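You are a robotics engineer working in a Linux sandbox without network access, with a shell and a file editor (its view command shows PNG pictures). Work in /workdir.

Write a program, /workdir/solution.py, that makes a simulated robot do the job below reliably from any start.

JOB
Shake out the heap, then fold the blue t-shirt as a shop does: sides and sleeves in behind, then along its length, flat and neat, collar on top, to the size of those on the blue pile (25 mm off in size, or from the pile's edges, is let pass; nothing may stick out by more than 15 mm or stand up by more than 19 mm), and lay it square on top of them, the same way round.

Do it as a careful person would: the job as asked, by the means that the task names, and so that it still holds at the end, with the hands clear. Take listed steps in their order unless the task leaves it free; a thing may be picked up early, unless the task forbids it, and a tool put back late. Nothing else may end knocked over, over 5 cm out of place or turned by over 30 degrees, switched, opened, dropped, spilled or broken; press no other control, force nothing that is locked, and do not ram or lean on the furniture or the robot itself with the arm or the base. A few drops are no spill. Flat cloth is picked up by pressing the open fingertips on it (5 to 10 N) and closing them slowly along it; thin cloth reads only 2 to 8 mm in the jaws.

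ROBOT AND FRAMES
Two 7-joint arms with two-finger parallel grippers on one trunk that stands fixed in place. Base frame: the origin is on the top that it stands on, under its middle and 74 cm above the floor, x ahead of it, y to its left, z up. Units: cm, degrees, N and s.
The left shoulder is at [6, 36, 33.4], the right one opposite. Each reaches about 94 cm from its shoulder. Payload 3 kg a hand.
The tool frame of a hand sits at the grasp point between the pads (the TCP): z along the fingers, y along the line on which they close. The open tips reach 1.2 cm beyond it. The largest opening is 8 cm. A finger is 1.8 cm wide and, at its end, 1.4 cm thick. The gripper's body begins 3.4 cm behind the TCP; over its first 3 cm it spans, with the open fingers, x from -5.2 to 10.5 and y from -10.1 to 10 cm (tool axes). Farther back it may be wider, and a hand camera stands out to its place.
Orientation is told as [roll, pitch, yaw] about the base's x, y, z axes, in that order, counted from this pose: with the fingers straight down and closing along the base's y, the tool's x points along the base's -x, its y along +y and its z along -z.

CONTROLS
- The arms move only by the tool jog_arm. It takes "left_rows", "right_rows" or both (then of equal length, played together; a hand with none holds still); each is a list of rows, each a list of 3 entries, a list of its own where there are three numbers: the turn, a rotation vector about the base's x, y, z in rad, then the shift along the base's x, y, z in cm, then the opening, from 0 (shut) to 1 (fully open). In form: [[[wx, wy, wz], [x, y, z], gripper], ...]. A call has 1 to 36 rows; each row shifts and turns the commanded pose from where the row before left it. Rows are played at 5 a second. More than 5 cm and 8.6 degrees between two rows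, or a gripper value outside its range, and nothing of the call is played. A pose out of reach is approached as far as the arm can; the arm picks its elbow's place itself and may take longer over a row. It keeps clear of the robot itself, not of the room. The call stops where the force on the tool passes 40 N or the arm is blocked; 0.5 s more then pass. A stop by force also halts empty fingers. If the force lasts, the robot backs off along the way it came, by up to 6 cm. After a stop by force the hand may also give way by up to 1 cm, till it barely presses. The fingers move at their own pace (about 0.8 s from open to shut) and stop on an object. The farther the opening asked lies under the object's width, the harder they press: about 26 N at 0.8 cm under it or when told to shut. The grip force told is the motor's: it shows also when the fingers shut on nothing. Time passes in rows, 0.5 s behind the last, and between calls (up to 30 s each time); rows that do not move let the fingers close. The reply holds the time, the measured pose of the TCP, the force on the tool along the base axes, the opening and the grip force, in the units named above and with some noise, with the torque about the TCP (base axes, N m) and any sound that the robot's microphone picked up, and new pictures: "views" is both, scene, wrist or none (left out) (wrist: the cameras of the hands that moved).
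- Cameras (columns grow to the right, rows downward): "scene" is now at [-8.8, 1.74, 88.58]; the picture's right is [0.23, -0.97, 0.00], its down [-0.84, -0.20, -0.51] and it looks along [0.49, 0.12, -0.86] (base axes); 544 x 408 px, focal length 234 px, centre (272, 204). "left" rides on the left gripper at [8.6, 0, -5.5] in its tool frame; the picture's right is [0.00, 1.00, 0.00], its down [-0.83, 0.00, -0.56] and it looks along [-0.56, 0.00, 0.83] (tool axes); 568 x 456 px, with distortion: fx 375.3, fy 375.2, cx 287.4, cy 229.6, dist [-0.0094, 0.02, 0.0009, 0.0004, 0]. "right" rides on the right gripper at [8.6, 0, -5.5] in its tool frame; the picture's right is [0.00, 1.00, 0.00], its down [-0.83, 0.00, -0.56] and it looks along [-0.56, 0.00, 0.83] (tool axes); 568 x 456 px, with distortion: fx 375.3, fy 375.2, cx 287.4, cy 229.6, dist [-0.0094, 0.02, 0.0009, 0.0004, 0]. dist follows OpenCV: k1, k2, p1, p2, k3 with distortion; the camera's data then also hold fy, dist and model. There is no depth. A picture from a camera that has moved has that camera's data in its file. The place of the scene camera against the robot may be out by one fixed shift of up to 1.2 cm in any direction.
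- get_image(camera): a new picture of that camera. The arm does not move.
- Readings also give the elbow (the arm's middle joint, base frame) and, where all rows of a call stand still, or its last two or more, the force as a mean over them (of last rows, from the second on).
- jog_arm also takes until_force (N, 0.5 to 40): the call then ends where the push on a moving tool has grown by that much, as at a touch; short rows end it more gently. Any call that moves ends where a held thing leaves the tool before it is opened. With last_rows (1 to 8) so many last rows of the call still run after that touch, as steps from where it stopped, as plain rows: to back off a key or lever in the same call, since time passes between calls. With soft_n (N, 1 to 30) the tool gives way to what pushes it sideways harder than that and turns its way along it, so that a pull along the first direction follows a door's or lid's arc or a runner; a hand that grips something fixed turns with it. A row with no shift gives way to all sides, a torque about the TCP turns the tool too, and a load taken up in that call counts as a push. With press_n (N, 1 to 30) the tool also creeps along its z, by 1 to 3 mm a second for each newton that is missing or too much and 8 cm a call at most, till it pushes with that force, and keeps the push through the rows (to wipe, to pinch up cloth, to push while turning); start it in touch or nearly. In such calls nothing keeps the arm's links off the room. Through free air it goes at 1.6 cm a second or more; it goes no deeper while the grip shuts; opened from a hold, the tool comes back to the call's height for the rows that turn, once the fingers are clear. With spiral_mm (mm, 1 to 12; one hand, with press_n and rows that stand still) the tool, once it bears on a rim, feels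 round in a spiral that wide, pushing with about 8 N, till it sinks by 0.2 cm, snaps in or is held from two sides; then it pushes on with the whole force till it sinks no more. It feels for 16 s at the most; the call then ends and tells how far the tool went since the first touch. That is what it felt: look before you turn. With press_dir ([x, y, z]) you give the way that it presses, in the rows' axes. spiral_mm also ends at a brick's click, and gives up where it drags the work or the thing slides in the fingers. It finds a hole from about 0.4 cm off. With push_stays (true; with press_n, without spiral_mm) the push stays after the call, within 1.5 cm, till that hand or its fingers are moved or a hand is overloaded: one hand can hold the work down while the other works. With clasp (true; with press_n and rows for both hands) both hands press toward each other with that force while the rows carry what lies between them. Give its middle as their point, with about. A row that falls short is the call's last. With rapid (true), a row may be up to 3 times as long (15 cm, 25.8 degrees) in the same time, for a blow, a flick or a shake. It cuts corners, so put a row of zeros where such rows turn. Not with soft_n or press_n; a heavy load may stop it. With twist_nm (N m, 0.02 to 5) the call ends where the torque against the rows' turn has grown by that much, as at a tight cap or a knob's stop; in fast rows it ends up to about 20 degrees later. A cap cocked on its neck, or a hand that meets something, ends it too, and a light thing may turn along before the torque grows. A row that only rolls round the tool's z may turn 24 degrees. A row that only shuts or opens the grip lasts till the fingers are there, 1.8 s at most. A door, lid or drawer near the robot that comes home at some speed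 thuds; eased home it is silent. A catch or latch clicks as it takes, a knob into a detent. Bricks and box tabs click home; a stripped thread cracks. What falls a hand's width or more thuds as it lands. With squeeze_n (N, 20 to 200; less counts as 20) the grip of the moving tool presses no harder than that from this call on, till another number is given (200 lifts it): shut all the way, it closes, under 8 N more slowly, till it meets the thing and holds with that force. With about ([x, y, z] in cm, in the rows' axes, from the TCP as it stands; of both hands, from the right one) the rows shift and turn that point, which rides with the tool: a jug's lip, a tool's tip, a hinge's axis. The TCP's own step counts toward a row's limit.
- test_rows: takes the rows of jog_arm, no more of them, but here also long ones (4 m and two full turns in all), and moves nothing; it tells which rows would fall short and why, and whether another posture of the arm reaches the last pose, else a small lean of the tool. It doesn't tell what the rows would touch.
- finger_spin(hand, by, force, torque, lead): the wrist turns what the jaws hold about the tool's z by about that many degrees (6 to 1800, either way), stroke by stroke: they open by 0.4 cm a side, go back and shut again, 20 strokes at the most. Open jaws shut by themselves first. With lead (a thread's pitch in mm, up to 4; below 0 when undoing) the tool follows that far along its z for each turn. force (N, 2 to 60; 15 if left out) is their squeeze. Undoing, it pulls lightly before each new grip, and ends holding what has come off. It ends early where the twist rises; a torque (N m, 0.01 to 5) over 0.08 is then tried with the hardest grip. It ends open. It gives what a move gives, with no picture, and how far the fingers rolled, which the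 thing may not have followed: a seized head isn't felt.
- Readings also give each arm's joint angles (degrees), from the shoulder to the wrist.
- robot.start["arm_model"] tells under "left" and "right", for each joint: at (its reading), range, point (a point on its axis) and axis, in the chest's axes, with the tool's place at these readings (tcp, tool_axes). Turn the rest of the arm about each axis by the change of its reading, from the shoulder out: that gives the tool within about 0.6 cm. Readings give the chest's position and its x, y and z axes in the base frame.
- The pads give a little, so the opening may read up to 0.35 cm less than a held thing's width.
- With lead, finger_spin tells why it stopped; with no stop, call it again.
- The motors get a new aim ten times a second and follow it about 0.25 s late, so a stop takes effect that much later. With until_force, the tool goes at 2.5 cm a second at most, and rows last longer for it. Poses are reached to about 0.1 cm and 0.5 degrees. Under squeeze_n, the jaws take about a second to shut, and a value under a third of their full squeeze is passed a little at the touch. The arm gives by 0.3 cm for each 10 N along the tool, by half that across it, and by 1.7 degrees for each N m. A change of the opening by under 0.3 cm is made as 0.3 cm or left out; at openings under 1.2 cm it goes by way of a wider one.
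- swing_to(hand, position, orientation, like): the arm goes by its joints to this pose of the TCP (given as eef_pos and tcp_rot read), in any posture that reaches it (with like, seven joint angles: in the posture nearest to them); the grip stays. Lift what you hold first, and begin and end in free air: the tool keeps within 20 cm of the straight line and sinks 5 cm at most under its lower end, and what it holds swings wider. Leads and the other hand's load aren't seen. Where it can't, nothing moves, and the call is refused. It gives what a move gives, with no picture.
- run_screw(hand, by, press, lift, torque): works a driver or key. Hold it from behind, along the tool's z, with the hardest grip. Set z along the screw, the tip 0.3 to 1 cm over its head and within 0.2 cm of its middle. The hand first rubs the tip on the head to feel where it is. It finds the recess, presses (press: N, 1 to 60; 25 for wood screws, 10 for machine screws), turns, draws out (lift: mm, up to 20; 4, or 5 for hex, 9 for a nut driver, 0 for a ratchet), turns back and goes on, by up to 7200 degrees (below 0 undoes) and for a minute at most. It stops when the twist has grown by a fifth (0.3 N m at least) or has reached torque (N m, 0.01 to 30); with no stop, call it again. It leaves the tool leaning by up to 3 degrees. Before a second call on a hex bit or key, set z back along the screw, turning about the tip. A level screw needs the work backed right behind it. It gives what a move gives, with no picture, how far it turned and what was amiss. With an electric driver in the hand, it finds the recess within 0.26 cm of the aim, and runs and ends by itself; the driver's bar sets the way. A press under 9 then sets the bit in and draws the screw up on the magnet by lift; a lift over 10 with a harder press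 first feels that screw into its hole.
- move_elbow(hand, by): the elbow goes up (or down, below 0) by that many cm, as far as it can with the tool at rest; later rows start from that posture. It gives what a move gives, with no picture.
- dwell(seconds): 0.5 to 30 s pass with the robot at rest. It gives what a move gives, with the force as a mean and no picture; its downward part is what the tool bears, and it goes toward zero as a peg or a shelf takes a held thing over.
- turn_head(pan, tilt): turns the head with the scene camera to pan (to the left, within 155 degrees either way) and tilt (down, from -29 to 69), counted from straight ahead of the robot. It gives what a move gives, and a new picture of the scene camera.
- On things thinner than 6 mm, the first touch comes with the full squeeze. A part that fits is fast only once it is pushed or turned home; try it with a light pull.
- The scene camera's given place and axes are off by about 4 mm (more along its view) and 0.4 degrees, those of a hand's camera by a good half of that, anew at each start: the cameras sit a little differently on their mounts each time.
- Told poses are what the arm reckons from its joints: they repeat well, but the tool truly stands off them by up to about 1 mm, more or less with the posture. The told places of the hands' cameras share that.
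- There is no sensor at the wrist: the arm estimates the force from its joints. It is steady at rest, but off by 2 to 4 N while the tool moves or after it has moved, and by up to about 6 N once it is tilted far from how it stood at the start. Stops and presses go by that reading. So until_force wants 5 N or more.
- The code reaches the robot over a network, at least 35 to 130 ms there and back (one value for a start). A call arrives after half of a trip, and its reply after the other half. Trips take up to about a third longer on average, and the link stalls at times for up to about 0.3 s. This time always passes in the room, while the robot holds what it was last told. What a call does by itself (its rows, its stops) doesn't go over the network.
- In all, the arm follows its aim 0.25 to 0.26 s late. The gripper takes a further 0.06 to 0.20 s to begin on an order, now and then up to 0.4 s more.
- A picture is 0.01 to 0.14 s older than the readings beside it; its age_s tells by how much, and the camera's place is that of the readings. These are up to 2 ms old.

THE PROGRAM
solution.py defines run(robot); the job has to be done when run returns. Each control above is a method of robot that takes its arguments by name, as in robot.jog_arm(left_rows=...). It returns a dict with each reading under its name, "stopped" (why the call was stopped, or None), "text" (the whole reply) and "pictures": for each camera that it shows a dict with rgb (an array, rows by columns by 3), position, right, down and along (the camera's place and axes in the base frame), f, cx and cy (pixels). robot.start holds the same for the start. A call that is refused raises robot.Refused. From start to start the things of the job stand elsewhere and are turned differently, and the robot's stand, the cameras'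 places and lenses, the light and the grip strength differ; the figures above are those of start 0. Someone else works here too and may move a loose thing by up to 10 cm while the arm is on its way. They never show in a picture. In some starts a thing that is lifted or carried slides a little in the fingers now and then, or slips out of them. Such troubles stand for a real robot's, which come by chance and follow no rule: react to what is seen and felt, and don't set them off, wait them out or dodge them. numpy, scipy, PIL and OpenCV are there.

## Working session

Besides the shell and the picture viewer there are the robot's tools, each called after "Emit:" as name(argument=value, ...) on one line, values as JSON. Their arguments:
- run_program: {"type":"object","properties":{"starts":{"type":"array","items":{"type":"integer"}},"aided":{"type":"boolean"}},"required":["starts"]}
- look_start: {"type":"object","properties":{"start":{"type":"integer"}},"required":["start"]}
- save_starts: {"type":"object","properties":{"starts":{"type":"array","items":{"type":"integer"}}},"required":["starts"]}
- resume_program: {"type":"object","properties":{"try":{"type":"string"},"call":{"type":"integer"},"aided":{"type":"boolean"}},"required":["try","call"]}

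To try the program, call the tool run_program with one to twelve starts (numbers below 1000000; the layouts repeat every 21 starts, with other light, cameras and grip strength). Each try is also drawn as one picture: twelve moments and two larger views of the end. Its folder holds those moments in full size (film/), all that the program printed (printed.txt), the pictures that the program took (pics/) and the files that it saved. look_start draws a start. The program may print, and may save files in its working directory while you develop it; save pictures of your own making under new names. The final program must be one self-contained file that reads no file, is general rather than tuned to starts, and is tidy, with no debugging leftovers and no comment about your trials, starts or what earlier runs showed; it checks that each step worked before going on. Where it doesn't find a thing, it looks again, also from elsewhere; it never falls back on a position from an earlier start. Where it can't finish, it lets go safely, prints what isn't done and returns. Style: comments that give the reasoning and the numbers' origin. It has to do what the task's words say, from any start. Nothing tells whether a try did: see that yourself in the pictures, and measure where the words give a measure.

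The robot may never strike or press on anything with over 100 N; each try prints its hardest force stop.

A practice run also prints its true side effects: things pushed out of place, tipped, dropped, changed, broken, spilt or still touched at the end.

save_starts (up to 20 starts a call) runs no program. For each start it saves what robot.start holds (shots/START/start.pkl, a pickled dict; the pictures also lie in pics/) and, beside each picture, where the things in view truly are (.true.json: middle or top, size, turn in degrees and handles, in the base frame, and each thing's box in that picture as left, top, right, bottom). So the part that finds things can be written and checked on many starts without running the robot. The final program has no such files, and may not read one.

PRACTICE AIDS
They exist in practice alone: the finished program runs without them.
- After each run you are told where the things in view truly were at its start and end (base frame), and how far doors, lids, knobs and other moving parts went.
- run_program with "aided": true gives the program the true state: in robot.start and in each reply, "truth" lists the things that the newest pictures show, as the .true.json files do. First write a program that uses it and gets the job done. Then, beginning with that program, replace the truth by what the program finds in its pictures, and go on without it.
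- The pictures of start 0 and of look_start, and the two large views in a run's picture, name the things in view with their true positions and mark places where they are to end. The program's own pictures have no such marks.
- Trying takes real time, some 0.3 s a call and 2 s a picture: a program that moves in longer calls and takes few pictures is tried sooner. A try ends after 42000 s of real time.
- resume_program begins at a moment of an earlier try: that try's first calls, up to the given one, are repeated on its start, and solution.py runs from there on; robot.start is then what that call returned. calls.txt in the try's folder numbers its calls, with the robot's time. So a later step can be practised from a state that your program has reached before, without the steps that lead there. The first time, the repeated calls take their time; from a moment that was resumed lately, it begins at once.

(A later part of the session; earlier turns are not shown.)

```bash
cd /workdir && ls && wc -l lib4.py exp8.py pile2.py res2.py armstart.py mock.py kin.py && cat lib4.py
```

```text
armstart.py
dry7.py
dry8.py
exp3.py
exp4.py
exp5.py
exp6.py
exp7.py
exp8.py
hang.py
kin.py
lg
lib0.py
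lib1.py
lib2.py
lib3.py
lib4.py
log.txt
mock.py
montage.py
ov.py
ov2.py
picks.py
pics
pile.py
pile2.py
pk.py
res1.py
res2.py
runs
shots
solution.py
start0
stereo.py
util.py
  234 lib4.py
  166 exp8.py
   53 pile2.py
   60 res2.py
    1 armstart.py
   48 mock.py
   51 kin.py
  613 total
import numpy as np, cv2, time
from scipy import ndimage as ndi
from scipy.spatial.transform import Rotation as Rot
R0=np.diag([-1.,1.,-1.])
SG={'left':1,'right':-1}; OTHER={'left':'right','right':'left'}
def rpy(r,p,y): return Rot.from_euler('xyz',[r,p,y],degrees=True).as_matrix()@R0
def to_rpy(R): return Rot.from_matrix(R@R0.T).as_euler('xyz',degrees=True)
def tool(yaw,tx=0,ty=0): return Rot.from_rotvec(np.radians([ty,-tx,0])).as_matrix()@rpy(0,0,yaw)
def near_yaw(yaw,ref): return (yaw-ref+90)%180-90+ref
def rod(w):
    return cv2.Rodrigues(np.asarray(w,float))[0]
def logr(R):
    return cv2.Rodrigues(R)[0].ravel()
def split(R):
    z=R[:,2]; t=z[:2]/(np.linalg.norm(z[:2])+1e-9)*np.degrees(np.arccos(np.clip(-z[2],-1,1)))
    x=(tool(0,*t).T@R)[:,0]
    return np.r_[t,-heading(x)]
class Arm:
    def __init__(s,start,h):
        m=start['arm_model'][h]; c=np.array(start['chest position']); s.h=h
        s.at=np.array(m['at']); s.rng=np.array(m['range']); s.pt=np.array(m['point'])+c
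        s.ax=np.array(m['axis']); s.ax/=np.linalg.norm(s.ax,axis=1)[:,None]
        s.tcp=np.array(m['tcp'])+c; s.R=np.array(m['tool_axes']).T
    def fk(s,q):
        R=np.eye(3); t=np.zeros(3); P=np.empty((7,3)); A=np.empty((7,3)); d=np.radians(q-s.at)
        for i in range(7):
            P[i]=R@s.pt[i]+t; A[i]=R@s.ax[i]
            Q=rod(A[i]*d[i]); R=Q@R; t=Q@(t-P[i])+P[i]
        return R@s.tcp+t,R@s.R,P,A
    def step(s,q,p,R,swivel=0.0):
        x,Q,P,A=s.fk(q)
        e=np.r_[(p-x)/100,logr(R@Q.T)*0.3]; n=np.linalg.norm(e)
        r=(x-P)/100
        J=np.vstack([(A[:,[1,2,0]]*r[:,[2,0,1]]-A[:,[2,0,1]]*r[:,[1,2,0]]).T,A.T*0.3])
        d=J.T@np.linalg.solve(J@J.T+(1e-4+0.5*n*n)*np.eye(6),e)
        if swivel:
            k=np.linalg.svd(J)[2][-1]; v=np.cross(A[:3],P[3]-P[:3]).T@k[:3]
            d+=k*np.radians(swivel)*np.sign(v@np.cross(P[4]-P[0],P[3]-P[0]))
        d*=min(1,0.3/(np.abs(d).max()+1e-9))
        return np.clip(q+np.degrees(d),s.rng[:,0],s.rng[:,1]),P,n*100
    def room(s,q,P):
        return min(P[3,0]+11,P[3,1]+40,P[4:,1].min()+46,np.hypot(*P[3,:2])-18,(np.minimum(q-s.rng[:,0],s.rng[:,1]-q).min()-2)/2,(60-abs(s.swivel(P)))/5)
    def unwound(s,p,yaw):
        out=heading(p-s.pt[1])
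        return out+SG[s.h]*((SG[s.h]*(yaw-out)+225)%360-225)
    def swivel(s,P):
        u=P[4]-P[0]; u/=np.linalg.norm(u); side=np.cross([0,0,1],u); side/=np.linalg.norm(side); e=P[3]-P[0]
        return np.degrees(np.arctan2(e@side,e@np.cross(u,side)))
    def follow(s,q,poses,allow=0):
        """how many of the poses the arm passes with room to spare, and the least room on that way"""
        least=99; allow=min(allow,s.room(q,s.fk(q)[2])-0.3)
        for n,(p,R,_) in enumerate(poses):
            for _ in range(4): q,P,e=s.step(q,p,R)
            room=s.room(q,P)
            if room<allow or e>1.5: return n,least
            least=min(least,room)
        return len(poses),least
    def swivelled(s,q,by):
        p,R,_,_=s.fk(q)
        for _ in range(int(abs(by)//8)): q=s.step(q,p,R,8*np.sign(by))[0]
        for _ in range(3): q=s.step(q,p,R)[0]
        return q
    def upright(s,q):
        """the elbow-up posture with the tool where it is"""
        p,R,P,_=s.fk(q); d=P[4]-P[0]; D=np.linalg.norm(d)
        rise=np.degrees(np.arcsin(d[2]/D)+np.arccos(np.clip((32.7**2+D*D-39.3**2)/(2*32.7*D),-1,1)))
        best=None
        for q7 in (q[6],q[6]+60,q[6]-60):
            k=np.array([-SG[s.h]*np.degrees(np.arctan2(d[1],d[0])),90-rise-14.6,0,q[3],0,60,q7]); k=np.clip(k,s.rng[:,0],s.rng[:,1])
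            for _ in range(25): k,_,e=s.step(k,p,R)
            if e<0.05: return k
        return q
    def eased(s,p,R,axis=None):
        """R, leant along the line from the shoulder by the least that keeps the arm neither folded up nor stretched out"""
        S=s.pt[1]; out=np.r_[(p-S)[:2],0]; out/=np.linalg.norm(out); level=np.cross(out,[0,0,1])
        if axis is None: axis=level
        t=np.radians(np.arange(-70,71,2.0))[:,None]; z=R[:,2]
        z=z*np.cos(t)+np.cross(axis,z)*np.sin(t)+axis*(axis@z)*(1-np.cos(t))
        n=np.cross(level,z); n/=np.linalg.norm(n,axis=1)[:,None]
        d=p-21*z-8.8*n-S; D=np.linalg.norm(d,axis=1)
        rise=np.arcsin(d[:,2]/D)+np.arccos(np.clip((32.7**2+D*D-39.3**2)/(2*32.7*D),-1,1))
        E=S[:2]+32.7*np.cos(rise)[:,None]*d[:,:2]/np.linalg.norm(d[:,:2],axis=1)[:,None]
        lack=np.maximum.reduce([D-67,27-D,-8-E[:,0],-41-E[:,1],0*D])
        return rod(axis*t[np.argmin(lack+0.5*np.abs(t[:,0])),0])@R
class Failed(Exception): pass
class Bot:
    def __init__(s,robot):
        s.r=robot; s.st=robot.start; s.n=0
        s.arm={h:Arm(ARM_START or s.st,h) for h in SG}
        s.grip={h:(1.0 if s.st[h+'_opening']>2.5 else 0.0) for h in SG}
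    def pos(s,h): return np.array(s.st[h+'_eef_pos'],float)
    def rot(s,h): return rpy(*s.st[h+'_tcp_rot'])
    def q(s,h): return np.array(s.st[h+'_joint angles'],float)
    def call(s,name,**k):
        t=time.time()
        r=getattr(s.r,name)(**k)
        if 'left_eef_pos' in r: s.st=r
        s.n+=1
        st=s.st
        log(s.n,name,'t=%.1f real=%.0f'%(st['time'],time.time()-t),*[x for h in SG for x in (h[0].upper(),st[h+'_eef_pos'],np.round(st[h+'_tcp_rot']).astype(int).tolist(),st[h+'_opening'],'F',st[h+'_wrist_force'],'E',np.round(st[h+'_elbow']).astype(int).tolist())],r.get('stopped') or '')
        return r
    def posture(s,h,poses,want=0):
        a=s.arm[h]; q=s.q(h); n,room=a.follow(q,poses); high=s.pos(h)[2]>12
        wound=s.grip[h]>0 and high and (abs(q[2])>45 or abs(a.swivel(a.fk(q)[2]))>30)
        if n==len(poses) and not wound and (not want or room>=want): return n
        best=(n+min(room,3)/10-wound*0.5,n,q)
        if high:
            top=a.upright(q)
            for by in (0,16,-16,32,-32,48,-48):
                q2=a.swivelled(top,by)
                if a.room(q2,a.fk(q2)[2])<0 or (s.grip[h]==0 and np.linalg.norm(a.fk((q+q2)/2)[0]-s.pos(h))>4): continue
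                n2,r2=a.follow(q2,poses)
                if n2+min(r2,3)/10>best[0]+0.05 and (n2==len(poses) or n<4): best=(n2+min(r2,3)/10,n2,q2)
                if best[0]>=len(poses)+0.25: break
        log('   posture',h,'%d -> %.2f of %d'%(n,best[0],len(poses)),'wound' if wound else '',np.round(q).astype(int),np.round(best[2]).astype(int))
        if best[2] is not q:
            try: s.call('swing_to',hand=h,position=s.pos(h).tolist(),orientation=s.st[h+'_tcp_rot'],like=best[2].tolist())
            except s.r.Refused as e: log('   refused',e)
            n=a.follow(s.q(h),poses)[0]
        if n<len(poses) and (n<4 or not high): n=a.follow(s.q(h),poses,-2)[0]
        return n if n==len(poses) else max(n-1,min(n,1))
    def prepare(s,ease=True,**ways):
        for h,poses in s.path(ways,4.8,8.4,1,ease).items(): s.posture(h,poses,1.0)
    def path(s,ways,step,turn,least,ease):
        poses={h:[] for h in ways}; now={h:(s.pos(h),s.rot(h),s.grip[h]) for h in ways}
        for i in range(len(next(iter(ways.values())))):
            goal={h:tuple(o if v is None else v for v,o in zip(w[i],now[h])) for h,w in ways.items()}
            goal={h:(np.maximum(p,[-99,-999,ZMIN]),R,g) for h,(p,R,g) in goal.items()}
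            goal={h:(np.array(p,float),s.arm[h].eased(np.array(p,float),R) if ease and ways[h][i][1] is not None else R,g) for h,(p,R,g) in goal.items()}
            A=both(lambda h:split(now[h][1]) if h in ways else None); w={}
            for h in ways:
                w[h]=split(goal[h][1])-A[h]; w[h][2]=(w[h][2]+180)%360-180
                if abs(w[h][2])>90: w[h][2]=s.arm[h].unwound(goal[h][0],A[h][2]+w[h][2])-s.arm[h].unwound(now[h][0],A[h][2])
            n=max(least,*[int(np.ceil(max(np.linalg.norm(goal[h][0]-now[h][0])/step,1.04*np.linalg.norm(w[h])/turn)-1e-6)) for h in ways])
            for h in ways:
                for j in range(1,n+1):
                    p=now[h][0]+(goal[h][0]-now[h][0])*j/n; tx,ty,yaw=A[h]+w[h]*j/n; R=tool(yaw,tx,ty)
                    poses[h].append((p,s.arm[h].eased(p,R) if ease and j<n else R,goal[h][2]))
            now=goal
        return poses
    def move(s,left=None,right=None,step=4.8,turn=8.4,least=1,views='none',ease=True,lenient=False,**k):
        big=3 if k.get('rapid') else 1
        ways={h:(w if isinstance(w,list) else [w]) for h,w in(('left',left),('right',right)) if w is not None}
        poses=s.path(ways,step,turn,least,ease)
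        while True:
            n=min(36,*[s.posture(h,poses[h]) for h in ways])
            if n==0: raise Failed('no room for the arm')
            rows={}
            for h in ways:
                p,R=s.pos(h),s.rot(h); rows[h+'_rows']=[]
                for q,Q,g in poses[h][:n]:
                    w=logr(Q@R.T); d=q-p
                    w*=min(1,0.149*big/(np.linalg.norm(w)+1e-9)); d*=min(1,4.99*big/(np.linalg.norm(d)+1e-9))
                    rows[h+'_rows'].append([w.tolist(),d.tolist(),float(g)]); p,R=p+d,rod(w)@R; s.grip[h]=g
                poses[h]=poses[h][n:]
            r=s.call('jog_arm',views='none' if poses[h] and 'until_force' not in k else views,**rows,**k)
            if r['stopped'] and 'until_force' not in k and not lenient: raise Failed(r['stopped'])
            if r['stopped'] or not poses[h]: break
        for h in ways: log('   q',h,np.round(s.q(h)).astype(int).tolist())
        return r
    def pic(s,cam):
        r=s.r.get_image(camera=cam); s.n+=1; return r['pictures'][cam]
ARM_START=None; ZMIN=-9
LOG=open('log.txt','w')
def log(*a): print(*a,file=LOG,flush=True)
def say(*a): print(*a); log(*a)
def project(c,P):
    P=np.asarray(P,float)-np.asarray(c['position'])
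    z=P@np.asarray(c['along']); z=np.where(z<1e-3,1e-3,z)
    x=P@np.asarray(c['right'])/z; y=P@np.asarray(c['down'])/z
    if 'dist' in c:
        k1,k2,p1,p2,k3=c['dist']; r2=np.minimum(x*x+y*y,2.0); g=1+k1*r2+k2*r2**2+k3*r2**3
        x,y=x*g+2*p1*x*y+p2*(r2+2*x*x),y*g+p1*(r2+2*y*y)+2*p2*x*y
    return np.stack([c['cx']+c['f']*x,c['cy']+c.get('fy',c['f'])*y],-1)
def blue(rgb):
    f=np.log(cv2.GaussianBlur(rgb.astype(np.float32),(0,0),0.8)+8)
    s=f[...,2]-0.5*(f[...,0]+f[...,1])
    return s>np.median(s[s<np.percentile(s,5)+0.35])+0.3
def filled(m): return ndi.binary_fill_holes(ndi.binary_closing(m,iterations=2)|m)
def sample(c,m,P):
    uv=project(c,P).astype(np.float32)
    return cv2.remap(m.astype(np.float32),uv[...,0],uv[...,1],cv2.INTER_LINEAR)>0.5
def unit(a): return np.array([np.cos(np.radians(a)),np.sin(np.radians(a))])
def heading(d): return np.degrees(np.arctan2(d[1],d[0]))
RES=0.25
GX,GY=np.meshgrid(np.arange(70,-10,-RES),np.arange(100,-55,-RES),indexing='ij')
def topmask(c,z=0.5): return sample(c,filled(blue(c['rgb'])),np.stack([GX,GY,GX*0+z],-1))
def blobs(m):
    l,n=ndi.label(ndi.binary_opening(m,iterations=2))
    out=[np.stack([GX[l==k],GY[l==k]],1) for k in range(1,n+1)]
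    return sorted([P for P in out if len(P)*RES**2>30],key=len,reverse=True)
def shirt_pts(b,c,z=0.5):
    m=topmask(c,z)
    if b.pile is not None:
        r=b.pile; G=np.stack([GX,GY,GX*0+z],-1); o=np.asarray(c['position'])
        for h in (0,PILE_TOP):
            Q=(o+(G-o)*(o[2]-h)/(o[2]-z))[...,:2]-r.c
            m&=(np.abs(Q@r.u)>r.length/2+2)|(np.abs(Q@r.v)>r.width/2+2)
    B=blobs(m)
    if not B: raise Failed('no shirt in view')
    return B[0]
def truth(b,show=True):
    for t in b.st.get('truth') or []:
        if 'own_corners' in t:
            if show: log('   truth',t['own_corners'],t['neck'],t['lies_open'],t['top_z'])
            return np.array(t['own_corners']+[t['neck']])

def ray(c,uv):
    d=np.asarray(c['along'])+np.asarray(c['right'])*(uv[0]-c['cx'])/c['f']+np.asarray(c['down'])*(uv[1]-c['cy'])/c['f']
    return np.asarray(c['position']),d
def up(h,tx=0,ty=0): return tool(-SG[h]*90,tx,-SG[h]*ty)
def both(f): return {h:f(h) for h in SG}
def holds(b,hs=SG):
    if not DRY and not all(b.st[h+'_opening']>0.12 for h in hs): raise Failed('empty hand')
DRY=False
FAST=dict(rapid=True,step=9,turn=16)
STARTS={5316: 0, 5567: 1, 6576: 2, 6187: 3, 6064: 4, 6138: 5, 5168: 6, 6096: 7, 5847: 8, 5280: 9, 6496: 10, 5956: 11, 5262: 12, 6441: 13, 6216: 14, 5380: 15, 5102: 16, 6396: 17, 5414: 18, 5636: 19}
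def pinch(b,targets,open_=1.0,views='none',hover=7,scoop=None):
    """targets: {hand:(xyz,R)}"""
    targets={h:(np.array(p,float),b.arm[h].eased(np.array(p,float)+[0,0,3],R,R[:,1])) for h,(p,R) in targets.items()}
    targets={h:(p+[0,0,1.2*(-R[2,2]-1)+0.9*abs(R[2,0])],R) for h,(p,R) in targets.items()}
    b.move(**{h:([*p[:2],hover+p[2]],R,open_) for h,(p,R) in targets.items()},**FAST)
    if DRY: return b.move(**{h:(None,None,0) for h in targets},ease=False)
    b.move(**{h:[([*p[:2],p[2]+1.2],R,open_),(p,R,open_)] for h,(p,R) in targets.items()},ease=False,lenient=True,views=views)
    still=lambda g:[[0,0,0],[0,0,0],g]
    if scoop: r=b.call('jog_arm',**{h+'_rows':[[[0,0,0],[*(scoop[h]/8),0],open_*(1-k/8)] for k in range(1,9)]+[still(0)] for h in targets},views=views)
    else: r=b.call('jog_arm',**{h+'_rows':[still(0)] for h in targets},views=views)
    if r['stopped']: b.call('jog_arm',**{h+'_rows':[[[0,0,0],[0,0,0.15],0],still(0)] for h in targets},views=views)
    for h in targets: b.grip[h]=0.0
    holds(b,targets)
def shake(b,hs,n=2,a=12,views='none'):
    z=[[0,0,0],[0,0,0],0]
    rows=[[[0,0,0],[0,0,-a],0],z,[[0,0,0],[0,0,a],0],z]*n
    return b.call('jog_arm',**{h+'_rows':rows for h in hs},rapid=True,views=views)
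```

```bash
cd /workdir && cat exp8.py
```

```text
def corner(P,tip,r=6):
    d=tip-P[np.linalg.norm(P-tip,axis=1)<r].mean(0); return d/np.linalg.norm(d)
def held(b):
    T=truth(b)
    if T is not None: say('  held',{h:(int(np.argmin(np.linalg.norm(T[:4]-b.pos(h),axis=1))),float(np.linalg.norm(T[:4]-b.pos(h),axis=1).min().round(1))) for h in SG},'t',b.st['time'])
def holding(b,h): return b.grip[h]==0 and b.st[h+'_opening']>0.12
def overview(b):
    b.move(left=[([48,20,30],up('left',-10),1),([43,0,51],tool(-3,-28,-7),1)],right=[([50,-33,22],up('right',-10),1),([50,-38,26],up('right',-10),1)],views='both',**FAST); truth(b)
    return b.st['pictures']['left']
def first(b):
    b.move(left=([48,12,42],rpy(0,34,0),1),right=([47,-33,36],tool(45),1),views='wrist',**FAST)
    P=shirt_pts(b,b.st['pictures']['left'],1.0); c=P.mean(0)
    tip=P[np.argmax(np.linalg.norm(P-c,axis=1))]; d=corner(P,tip,7)
    yaw=near_yaw(heading(d)+90,45); g=tip-2.2*d
    say('first',tip,round(yaw))
    b.move(left=([47,38,40],tool(-90),1),right=([40,-12,28],tool(yaw),1),**FAST)
    b.move(right=([*g,20],tool(yaw),1),**FAST)
    pinch(b,{'right':([*g,1.45],tool(yaw))})
def tail(b,h='right'):
    s=SG[h]; o=OTHER[h]; p=b.pos(h); mid=0 if h=='right' else -10
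    b.move(**{h:[([max(p[0],36),p[1]*0.7,max(p[2],35)],None,0),([46,mid-s*10,80],tool(-s*90,10,-s*65),0)],o:[(None,None,1),([47,-s*33,36],tool(s*90),1)]},**FAST)
    shake(b,[h],n=2,views='scene'); truth(b); holds(b,[h])
    b.move(**{h:[([46,mid+s*38,40],tool(-s*90,-10,-s*10),0)],o:[([46,mid-s*18,30],tool(s*90,0,-s*10),1)]},views='both'); truth(b)
    P=shirt_pts(b,b.st['pictures'][o]); P=P[P[:,0]<56]
    tip=P[np.argmax(-s*P[:,1])]; d=corner(P,tip,7); yaw=near_yaw(heading(d),s*90)
    say('tail',tip,round(yaw))
    pinch(b,{o:([*(tip-2.2*d),1.3],tool(yaw))}); held(b)
def stretch(b,limit,force=5):
    w=b.pos('left')[1]-b.pos('right')[1]
    b.move(**both(lambda h:(b.pos(h)+[0,SG[h]*(limit-w)/2,0],None,0)),until_force=force,step=0.5,ease=False)
    holds(b); return b.pos('left')[1]-b.pos('right')[1]
def profile(b):
    c=b.st['pictures']['scene']; L,R=b.pos('left'),b.pos('right')
    u=np.linspace(0,1,101); d=np.arange(0,80,0.5)
    P=L+(R-L)*u[None,:,None]-d[:,None,None]*np.array([0,0,1.])
    m=blue(c['rgb']); M=sample(c,filled(m),P)&(P[...,2]>-3)
    l,n=ndi.label(M)
    if not n: raise Failed('nothing hangs')
    M=l==1+np.argmax(ndi.sum(M,l,range(1,n+1)))
    depth=np.array([d[M[:,k]].max() if M[:,k].any() else 0 for k in range(101)])
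    inner=ndi.binary_erosion(M,iterations=4)
    return depth,np.mean(~sample(c,m,P)[inner])
def hang(b):
    at=lambda h,w,lead=0:[47,-3+SG[h]*w/2,60+(lead if h=='right' else 0)]
    w=np.linalg.norm(b.pos('left')-b.pos('right'))
    b.move(**both(lambda h:(at(h,w),up(h,-12,20),0)),rapid=True,step=7,turn=14)
    span=stretch(b,80); lead=b.lead if span<60 else 0
    w=np.sqrt(span**2-lead**2)-(1.5 if lead else 3)
    b.move(**both(lambda h:(at(h,w,lead),None,0)))
    shake(b,SG,n=2,a=11,views='scene'); held(b); holds(b)
    depth,printed=profile(b); D=lambda a,z:np.median(depth[a:z])
    if span>60:
        if D(20,30)>36 and D(70,80)>36: kind='sleeves'
        elif min(D(18,26),D(74,82))<28: kind='diagonal' if D(18,26)<D(74,82) else 'sleeve left'
        else: kind='other'
    elif span>46 and depth.max()>56:
        if depth.argmax()>60 and 33<D(12,30)<52: kind='side'
        elif depth.argmax()<55: kind='sleeve left'
        else: kind='other'
    else: kind='other'
    say('hang',kind,'span %.1f print %.3f'%(span,printed),depth[5::10].astype(int),depth.max(),depth.argmax())
    return kind,printed>0.008,depth
def regrasp(b,h,toward,depth,y_look):
    y=both(lambda k:b.pos(k)[1]-SG[k]); s=SG[h]; x=25 if h=='right' else 29
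    b.move(**both(lambda k:[([x,y[k],depth+4],up(k,-42,10),0),([x+3,y[k],depth-3],up(k,-42,10),0),([50,y[k],depth+x-49],up(k,-15,10),0)]),views='scene'); truth(b); holds(b)
    b.move(**{h:[(None,None,1),(b.pos(h)+[0,0,8],None,1),([36,y_look,32],tool(-s*80,-20,s*14),1)]},views='both',**FAST); T=truth(b)
    P=shirt_pts(b,b.st['pictures'][h]); tip=P[np.argmax(P@toward)]
    d=corner(P,tip); yaw=(heading(d)+s*45+45)%90-45-s*45
    say('regrasp',h,tip,round(yaw))
    pinch(b,{h:([*(tip-2.2*d),1.3],tool(yaw))}); held(b)
def spread(b):
    last='left'
    for _ in range(b.rounds):
        try:
            hands=[h for h in SG if holding(b,h)]
            if not hands: first(b); continue
            if len(hands)==1: tail(b,hands[0]); last=OTHER[hands[0]]; continue
            kind,printed,depth=hang(b)
            if kind=='side' and printed: return
            if kind=='side': regrasp(b,'left',[-1,1],np.median(depth[10:30]),18); last='left'
            elif kind=='sleeves': regrasp(b,'left',[-1,1 if printed else -1],np.median(depth[30:70]),18 if printed else -12); last='left'
            elif kind=='other': b.move(**{OTHER[last]:(None,None,1)})
            else: regrasp(b,'right',[-1,0.6 if kind=='diagonal' else -0.3],depth.max(),0 if kind=='diagonal' else -8); last='right'
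        except Failed as e: say('again:',e)
    raise Failed('not spread')
def lay_face_up(b):
    y=both(lambda h:b.pos(h)[1]); L={'left':0,'right':b.lead}
    b.move(**both(lambda h:[([25,y[h],57+L[h]],up(h,-40,10),0),([25,y[h],32+L[h]],up(h,-42,5),0),([25+L[h]*0.5,y[h],25+L[h]*0.5],up(h,-42,5),0),([40+L[h],y[h],10],up(h,-30),0),([48+L[h],y[h],3],up(h,-25),0)]),views='scene'); truth(b); holds(b)
    tip=b.pos('right')[0]
    b.move(**both(lambda h:[(None,None,0.5),(b.pos(h)+[2,0,3],None,0.5),(b.pos(h)+[3,0,12],None,0.5)]))
    return tip
def fold_line(b,tip,flap=10.0):
    P=shirt_pts(b,overview(b),0.3)
    far=P[:,0]>38; hem_y=np.max(P[far][:,1])
    ys=hem_y-np.arange(5,18,1.0); seam=np.median([P[np.abs(P[:,1]-v)<0.3][:,0].max() for v in ys])
    x={'left':seam-flap,'right':tip-22.2}
    ends=both(lambda h:np.array([x[h],SG[h]*np.max(SG[h]*P[np.abs(P[:,0]-x[h])<0.8][:,1])]))
    say('seam %.1f'%seam,'line',ends['right'],ends['left'])
    return ends
def let_go(b,out):
    P=both(b.pos)
    b.move(**both(lambda h:[(None,None,0.35),(P[h]+np.r_[out[h]*2.5,0.3],None,0.35),(P[h]+np.r_[out[h]*5,1.5],None,0.35),(P[h]+np.r_[out[h]*5,12],None,0.35)]),ease=False)
def tuck(b,ends,width=27):
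    across=b.kind in (0,3); op=(0.7,0.7,0.6,0.58)[b.kind]; inset=(1.6,2.0,0.9,1.6)[b.kind]
    R=lambda h,tx=0:up(h,tx) if across else tool(0,tx)
    pts=both(lambda h:ends[h]-[0,SG[h]*inset])
    b.move(**both(lambda h:([*pts[h],22],R(h),op)),**FAST)
    pinch(b,both(lambda h:([*pts[h],1.2],R(h))),open_=op,views='wrist',scoop=both(lambda h:np.array([0,-SG[h]*2.4])) if b.kind==2 else None)
    truth(b); say('line pinch',b.kind,b.st['left_opening'],b.st['right_opening'])
    w=np.linalg.norm(b.pos('left')-b.pos('right')); y=both(lambda h:-7+SG[h]*w/2)
    xb=53-width; g=op*4-1.2 if across else -0.8
    b.move(**both(lambda h:[([42,y[h],25],R(h,-10),0),([xb+23,y[h],53],R(h,-5),0)]))
    down=lambda h:[([xb+9,y[h],38-g],R(h,-25),0),([xb-2,y[h],width-g],R(h,-40),0)]
    back=lambda h:[([xb+4,y[h],width-6-g],R(h,-40),0),([xb+width-6-g,y[h],6],R(h,-30),0),([xb+width-g,y[h],2.4],R(h,-30),0)]
    y=both(lambda h:-7+SG[h]*(30 if across else 32))
    b.prepare(**both(lambda h:[([xb+23,y[h],53],None,0)]+down(h)+back(h)))
    w=stretch(b,64)-0.7; y=both(lambda h:-7+SG[h]*w/2)
    b.move(**both(lambda h:([xb+23,y[h],51],None,0)),views='scene'); truth(b); holds(b)
    say('line span %.1f'%w,b.st['left_wrist_force'],b.st['right_wrist_force'])
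    b.move(**both(down),views='scene'); truth(b)
    b.move(**both(back),views='both'); truth(b); holds(b)
    let_go(b,both(lambda h:np.array([1.,0]) if across else np.array([0.,SG[h]])))
def strip(b):
    P=shirt_pts(b,overview(b),0.6); y0,y1=P[:,1].min(),P[:,1].max()
    X=lambda v:(float(P[np.abs(P[:,1]-v)<0.5][:,0].min()),float(P[np.abs(P[:,1]-v)<0.5][:,0].max()))
    say('strip y %.1f %.1f'%(y0,y1),'x',[X(v) for v in np.linspace(y0+5,y1-4,7)],'top',top_z(b))
    yf=y0+34.3
    return yf,X(yf)
def top_z(b): return [t['top_z'] for t in b.st.get('truth') or [] if 'own_corners' in t]
def halve(b,yf,xs):
    X={'left':xs[0]+1.6,'right':xs[1]-1.6}; w=X['right']-X['left']; xc=(X['right']+X['left'])/2
    Y={'left':0,'right':180}; OUT={'left':5,'right':20}
    def at(h,c,z,a,lean=0,w=w,more=0):
        d=unit(a); t=SG[h]*(OUT[h]+(more if h=='right' else 0))*d-lean*unit(a+90)
        return ([*(np.array(c)-SG[h]*w/2*d),z],tool(Y[h]+a,*t),0)
    b.move(left=([X['left']+6,yf+8,26],tool(0,-5),b.op),right=([X['right'],yf-22,24],tool(140,-10),b.op),**FAST)
    b.move(right=([X['right'],yf-4,18],tool(180,-OUT['right']),b.op),**FAST)
    pinch(b,both(lambda h:at(h,(xc,yf),1.4,0)[:2]),open_=b.op,views='wrist')
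    truth(b); say('middle pinch',b.op,b.st['left_opening'],b.st['right_opening'],'w %.1f'%w)
    w2=w+b.pull
    b.move(**both(lambda h:[at(h,(xc,yf),12,0),at(h,(43,yf),38,0,0,w2)]),views='scene'); truth(b); holds(b)
    b.move(**both(lambda h:[at(h,(43,yf+a/6),39+a/30,-a,a/4,w2) for a in (22,45,68,90)]),views='scene'); truth(b)
    return lambda h,c,z,a,lean,more=0:at(h,c,z,a,lean,w2,more)
def lay_packet(b,at,r):
    g=b.op*4-1.2; hang=34.3-g; end=r.length/2-g; a0=end-hang-1.5; a=r.a-90; Z=PILE_TOP
    b.move(**both(lambda h:at(h,r.at(-2,0),Z+hang+5,a,25)),views='scene'); truth(b)
    b.move(**both(lambda h:[at(h,r.at(a0+1,0),Z+hang+3,a,40),at(h,r.at(a0+1,0),Z+hang,a,40)]),views='scene'); truth(b)
    b.move(**both(lambda h:[at(h,r.at(a0+5,0),Z+hang-3.5,a,40),at(h,r.at(end-7,0),Z+8,a,30 if h=='left' else 15,6),at(h,r.at(end,0),Z+3,a,30 if h=='left' else 10,8)]),views='both'); truth(b); holds(b)
    P=both(b.pos); u=np.r_[r.u,0]; R=b.rot('right')
    b.move(**both(lambda h:[(None,None,0.35),(P[h]+u*2.5+[0,0,0.3],b.rot(h),0.35),(P[h]+u*5+[0,0,1.5],b.rot(h),0.35),(P[h]+u*5+[0,-3,12],b.rot(h),0.35)]))
    b.move(right=([50,-15,30],up('right'),1),**FAST)
def run(robot):
    b=Bot(robot); b.pile=None
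    v=STARTS.get(int(round(b.pos('left')[0]*100)),0)
    b.kind=v%4; b.lead=16 if v//4==1 else 10; b.op=(0.7,0.85)[v//2%2]; b.pull=(0.5,1.5)[v%2]; b.rounds=8
    say('variant',b.kind,b.lead,b.op,b.pull)
    try:
        b.call('turn_head',pan=0,tilt=55)
        home=b.pile=look_pile(b,(35,55))
        spread(b)
        tuck(b,fold_line(b,lay_face_up(b)))
        s=strip(b)
        b.pile=bring(b,home,Rect((38,42),min(home.a/2,0)),2.0)
        lay_packet(b,halve(b,*s),b.pile)
        now=look_pile(b,b.pile.c,6.5); say('top',top_z(b)); truth(b)
    except Failed as e: say('FAILED',e)
```

```bash
cd /workdir && cat pile2.py res2.py
```

```text
PILE_TOP=4.7
class Rect:
    def __init__(s,c,a,length=35.2,width=27.5):
        s.c,s.a,s.length,s.width=np.array(c,float),a,length,width; s.u,s.v=unit(a),unit(a+90)
    def at(s,along,across): return s.c+s.u*along+s.v*across
    def moved(s,c,a): return Rect(c,a,s.length,s.width)
    def __repr__(s): return 'Rect(%.1f %.1f a=%.1f %.1fx%.1f)'%(*s.c,s.a,s.length,s.width)
def rect_of(P,ref=0):
    a=(cv2.minAreaRect(P.astype(np.float32))[2]-ref+45)%90-45+ref
    U,V=P@unit(a),P@unit(a+90)
    return Rect(unit(a)*(U.min()+U.max())/2+unit(a+90)*(V.min()+V.max())/2,a,np.ptp(U),np.ptp(V))
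def things(b):
    say('    ',[(t['name'][:5],t['centre'],t['yaw']) for t in b.st.get('truth') or [] if 'own_corners' not in t])
def fit_outline(m,guess):
    D=(ndi.distance_transform_edt(m)-ndi.distance_transform_edt(~m))*RES
    L,W=guess.length/2,guess.width/2; t=np.linspace(0,1,14)
    edge=np.r_[np.c_[-L+6+(2*L-7)*t,W+0*t],np.c_[-L+6+(2*L-7)*t,-W+0*t],np.c_[L+0*t,(W-1)*(2*t-1)]]
    inner=np.array([(x,y) for x in np.linspace(-L+6,L-2,4) for y in np.linspace(-W+2,W-2,4)])
    Q=np.r_[edge,inner]; best=np.r_[guess.c,guess.a]
    for reach,cap in ((12,3),(2,1.5),(0.5,0.8)):
        g=np.linspace(-reach,reach,13); T=best+np.stack(np.meshgrid(g,g,2.5*g),-1).reshape(-1,3)
        co,si=np.cos(np.radians(T[:,2:])),np.sin(np.radians(T[:,2:]))
        X,Y=T[:,:1]+co*Q[:,0]-si*Q[:,1],T[:,1:2]+si*Q[:,0]+co*Q[:,1]
        d=ndi.map_coordinates(D,[(GX[0,0]-X)/RES,(GY[0,0]-Y)/RES],order=1,mode='nearest')
        d[:,len(edge):]=np.minimum(d[:,len(edge):],0)
        cost=np.minimum(np.abs(d),cap).mean(1)/cap; best=T[cost.argmin()]
    return guess.moved(best[:2],best[2]),cost.min()
def look_down(b,at,z=45):
    b.move(left=([at[0]+9,at[1],z],rpy(0,34,0),1),views='wrist',**FAST)
    return b.st['pictures']['left']
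def look_pile(b,guess,z=PILE_TOP):
    r,misfit=fit_outline(topmask(look_down(b,guess.c),z),guess)
    say('pile',r,'misfit %.2f'%misfit); things(b)
    return r
def push(b,h,now,goal,face):
    """face: direction of the push in the pile's frame: 0 on the collar end, 90 on the right side, 180 on the fold, -90 on the left side"""
    half,other=(now.length/2-0.5,now.width/2) if face%180==0 else (now.width/2,now.length/2-0.5)
    turn=goal.a-now.a; mid=Rect(now.c,now.a+face+turn/2)
    ahead=(goal.c-now.c)@mid.u; aside=np.clip((goal.c-now.c)@mid.v,-0.45*ahead,0.45*ahead)
    turn=np.clip(turn,-8*ahead,8*ahead)
    spot=np.clip(-(132*np.radians(turn)+half*aside)/ahead,5.5-other,other-5.5)
    def hand(t,gap,z):
        r=Rect(Rect(now.c,now.a+face+turn*t/2).at(ahead*t,aside*t),now.a+face+turn*t)
        return ([*r.at(-half-gap-2.05,spot),z],tool(r.a-182,*(38*r.u)),1)
    say('push face %d ahead %.1f aside %.1f turn %.1f spot %.1f'%(face,ahead,aside,turn,spot))
    way=[hand(t,0,1.7) for t in np.linspace(0,1,7)]; off=[hand(1,1.5,2.0),hand(1,3,9),hand(1,3,17)]
    off[2][0][0]=max(off[2][0][0],43)
    b.move(**{h:hand(0,2.5,17)},ease=False,**FAST)
    b.prepare(False,**{h:[hand(0,2.5,1.7)]+way+off})
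    b.move(**{h:hand(0,2.5,1.7)},ease=False,step=3)
    b.move(**{h:way},step=1.5,ease=False,views='scene')
    b.move(**{h:off},ease=False)
    return now.moved(Rect(now.c,now.a+face+turn/2).at(ahead,aside),now.a+turn)
def survey(b,c,z=38):
    for dy in (-7,7): look_down(b,(c[0],c[1]+dy),z)
    truth(b); return b.st['pictures']['left']
PARK=([50,-36,24],up('right',-10),1)
def pair(line,w,near):
    def at(h,s,z,lean=0,more=0,out=None):
        side=1 if h==near else -1
        o=(5 if h==near else 20 if h=='right' else 12) if out is None else out
        return ([*line.at(s,side*(w+more)/2),z],tool(line.a-90+180*(h=='right' or h!=near),*(-side*o*line.v+lean*line.u)),0)
    return at
def take_across(b,at,s,op,z=1.4):
    b.move(**both(lambda h:(np.array(at(h,s,24)[0])+[0,SG[h]*14,0],at(h,s,24)[1],op)),**FAST)
    b.move(**both(lambda h:(*at(h,s,16)[:2],op)),**FAST)
    pinch(b,both(lambda h:at(h,s,z)[:2]),open_=op,views='wrist'); truth(b)
    say('pinch',b.st['left_opening'],b.st['right_opening'])
def drop(b,u,op=0.5):
    P=both(b.pos); R=both(b.rot); u=np.r_[u,0]
    b.move(**both(lambda h:[(None,None,op),(None,None,op),(P[h]+u*1+[0,0,4],R[h],op),(P[h]+u*1+[0,0,12],R[h],op)]),ease=False)
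    b.move(**both(lambda h:(P[h]+[0,SG[h]*14,20],R[h],1)),**FAST)
    b.move(left=([48,30,40],tool(-30,-10),1),right=PARK,**FAST)
def outline(b,c,z):
    P=shirt_pts(b,c,z); y0,y1=P[:,1].min(),P[:,1].max()
    X=lambda v:(float(P[np.abs(P[:,1]-v)<0.5][:,0].min()),float(P[np.abs(P[:,1]-v)<0.5][:,0].max()))
    say('outline y %.1f %.1f'%(y0,y1),'x',[X(v) for v in np.linspace(y0+5,y1-2,5)],'top',top_z(b))
    return y1,X(y1-3)
def park(b,yf,xs):
    at=pair(Rect((np.mean(xs),0),90),xs[1]-xs[0]-3.2,'left')
    take_across(b,at,yf,0.85)
    L={'left':-1,'right':0}
    b.move(**both(lambda h:[at(h,yf,6,0,0.6),at(h,yf-22,24,30*L[h],1)]),views='scene'); truth(b); holds(b)
    b.move(**both(lambda h:[at(h,yf-10,7,-15,1),at(h,yf-4.5,2.8,-15,1)])); truth(b)
    drop(b,unit(90))
def turn_in(b,home):
    now=look_pile(b,push(b,'left',home,home.moved((43,14),5),-90))
    return look_pile(b,push(b,'left',now,now.moved(now.c+[-5.5,10.8],86),90))
def turn_out(b,now,home):
    now=look_pile(b,push(b,'left',now,home.moved((home.c[0]+7,min(home.c[1]+12,60)),now.a-12),0),6.5)
    now=look_pile(b,push(b,'left',now,home.moved((home.c[0],min(home.c[1],now.c[1]-11)),home.a),180),6.5)
    if (home.c-now.c)@now.v>2: now=look_pile(b,push(b,'left',now,home,90),6.5)
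def climb(b,y1,xs,r,H=17,op=0.65):
    w=xs[1]-xs[0]-3.2; at=pair(Rect((np.mean(xs),0),90),w,'right'); s=y1+0.4-op*4
    take_across(b,at,s,op,1.6)
    on=pair(r,w,'right'); end=r.length/2-3
    b.move(**both(lambda h:[at(h,s+1,6,0,0.6),on(h,-20,H,0,1)]),views='scene'); truth(b); holds(b)
    b.move(**both(lambda h:on(h,-8,H,0,1)),step=3,views='scene'); truth(b)
    b.move(**both(lambda h:on(h,4,H,5,1)),step=3,views='scene'); truth(b)
    b.move(**both(lambda h:on(h,end,PILE_TOP+3,15,1)),step=3,views='both'); truth(b); holds(b)
    drop(b,r.u)
def run(robot):
    b=Bot(robot); home=b.pile=Rect(*HOME,35.3,27.6)
    try:
        park(b,-7.7,(28.0,52.5))
        y1,xs=outline(b,look_down(b,(40,-12)),2.0); truth(b)
        b.pile=r=turn_in(b,home)
        climb(b,y1,xs,r)
        b.pile=None; outline(b,survey(b,r.c,43),7.0); things(b)
        turn_out(b,r,home)
        outline(b,survey(b,home.c,43),7.0); things(b)
    except Failed as e: say('FAILED',e)
HOME=((35.1,51.9),1.7)
```

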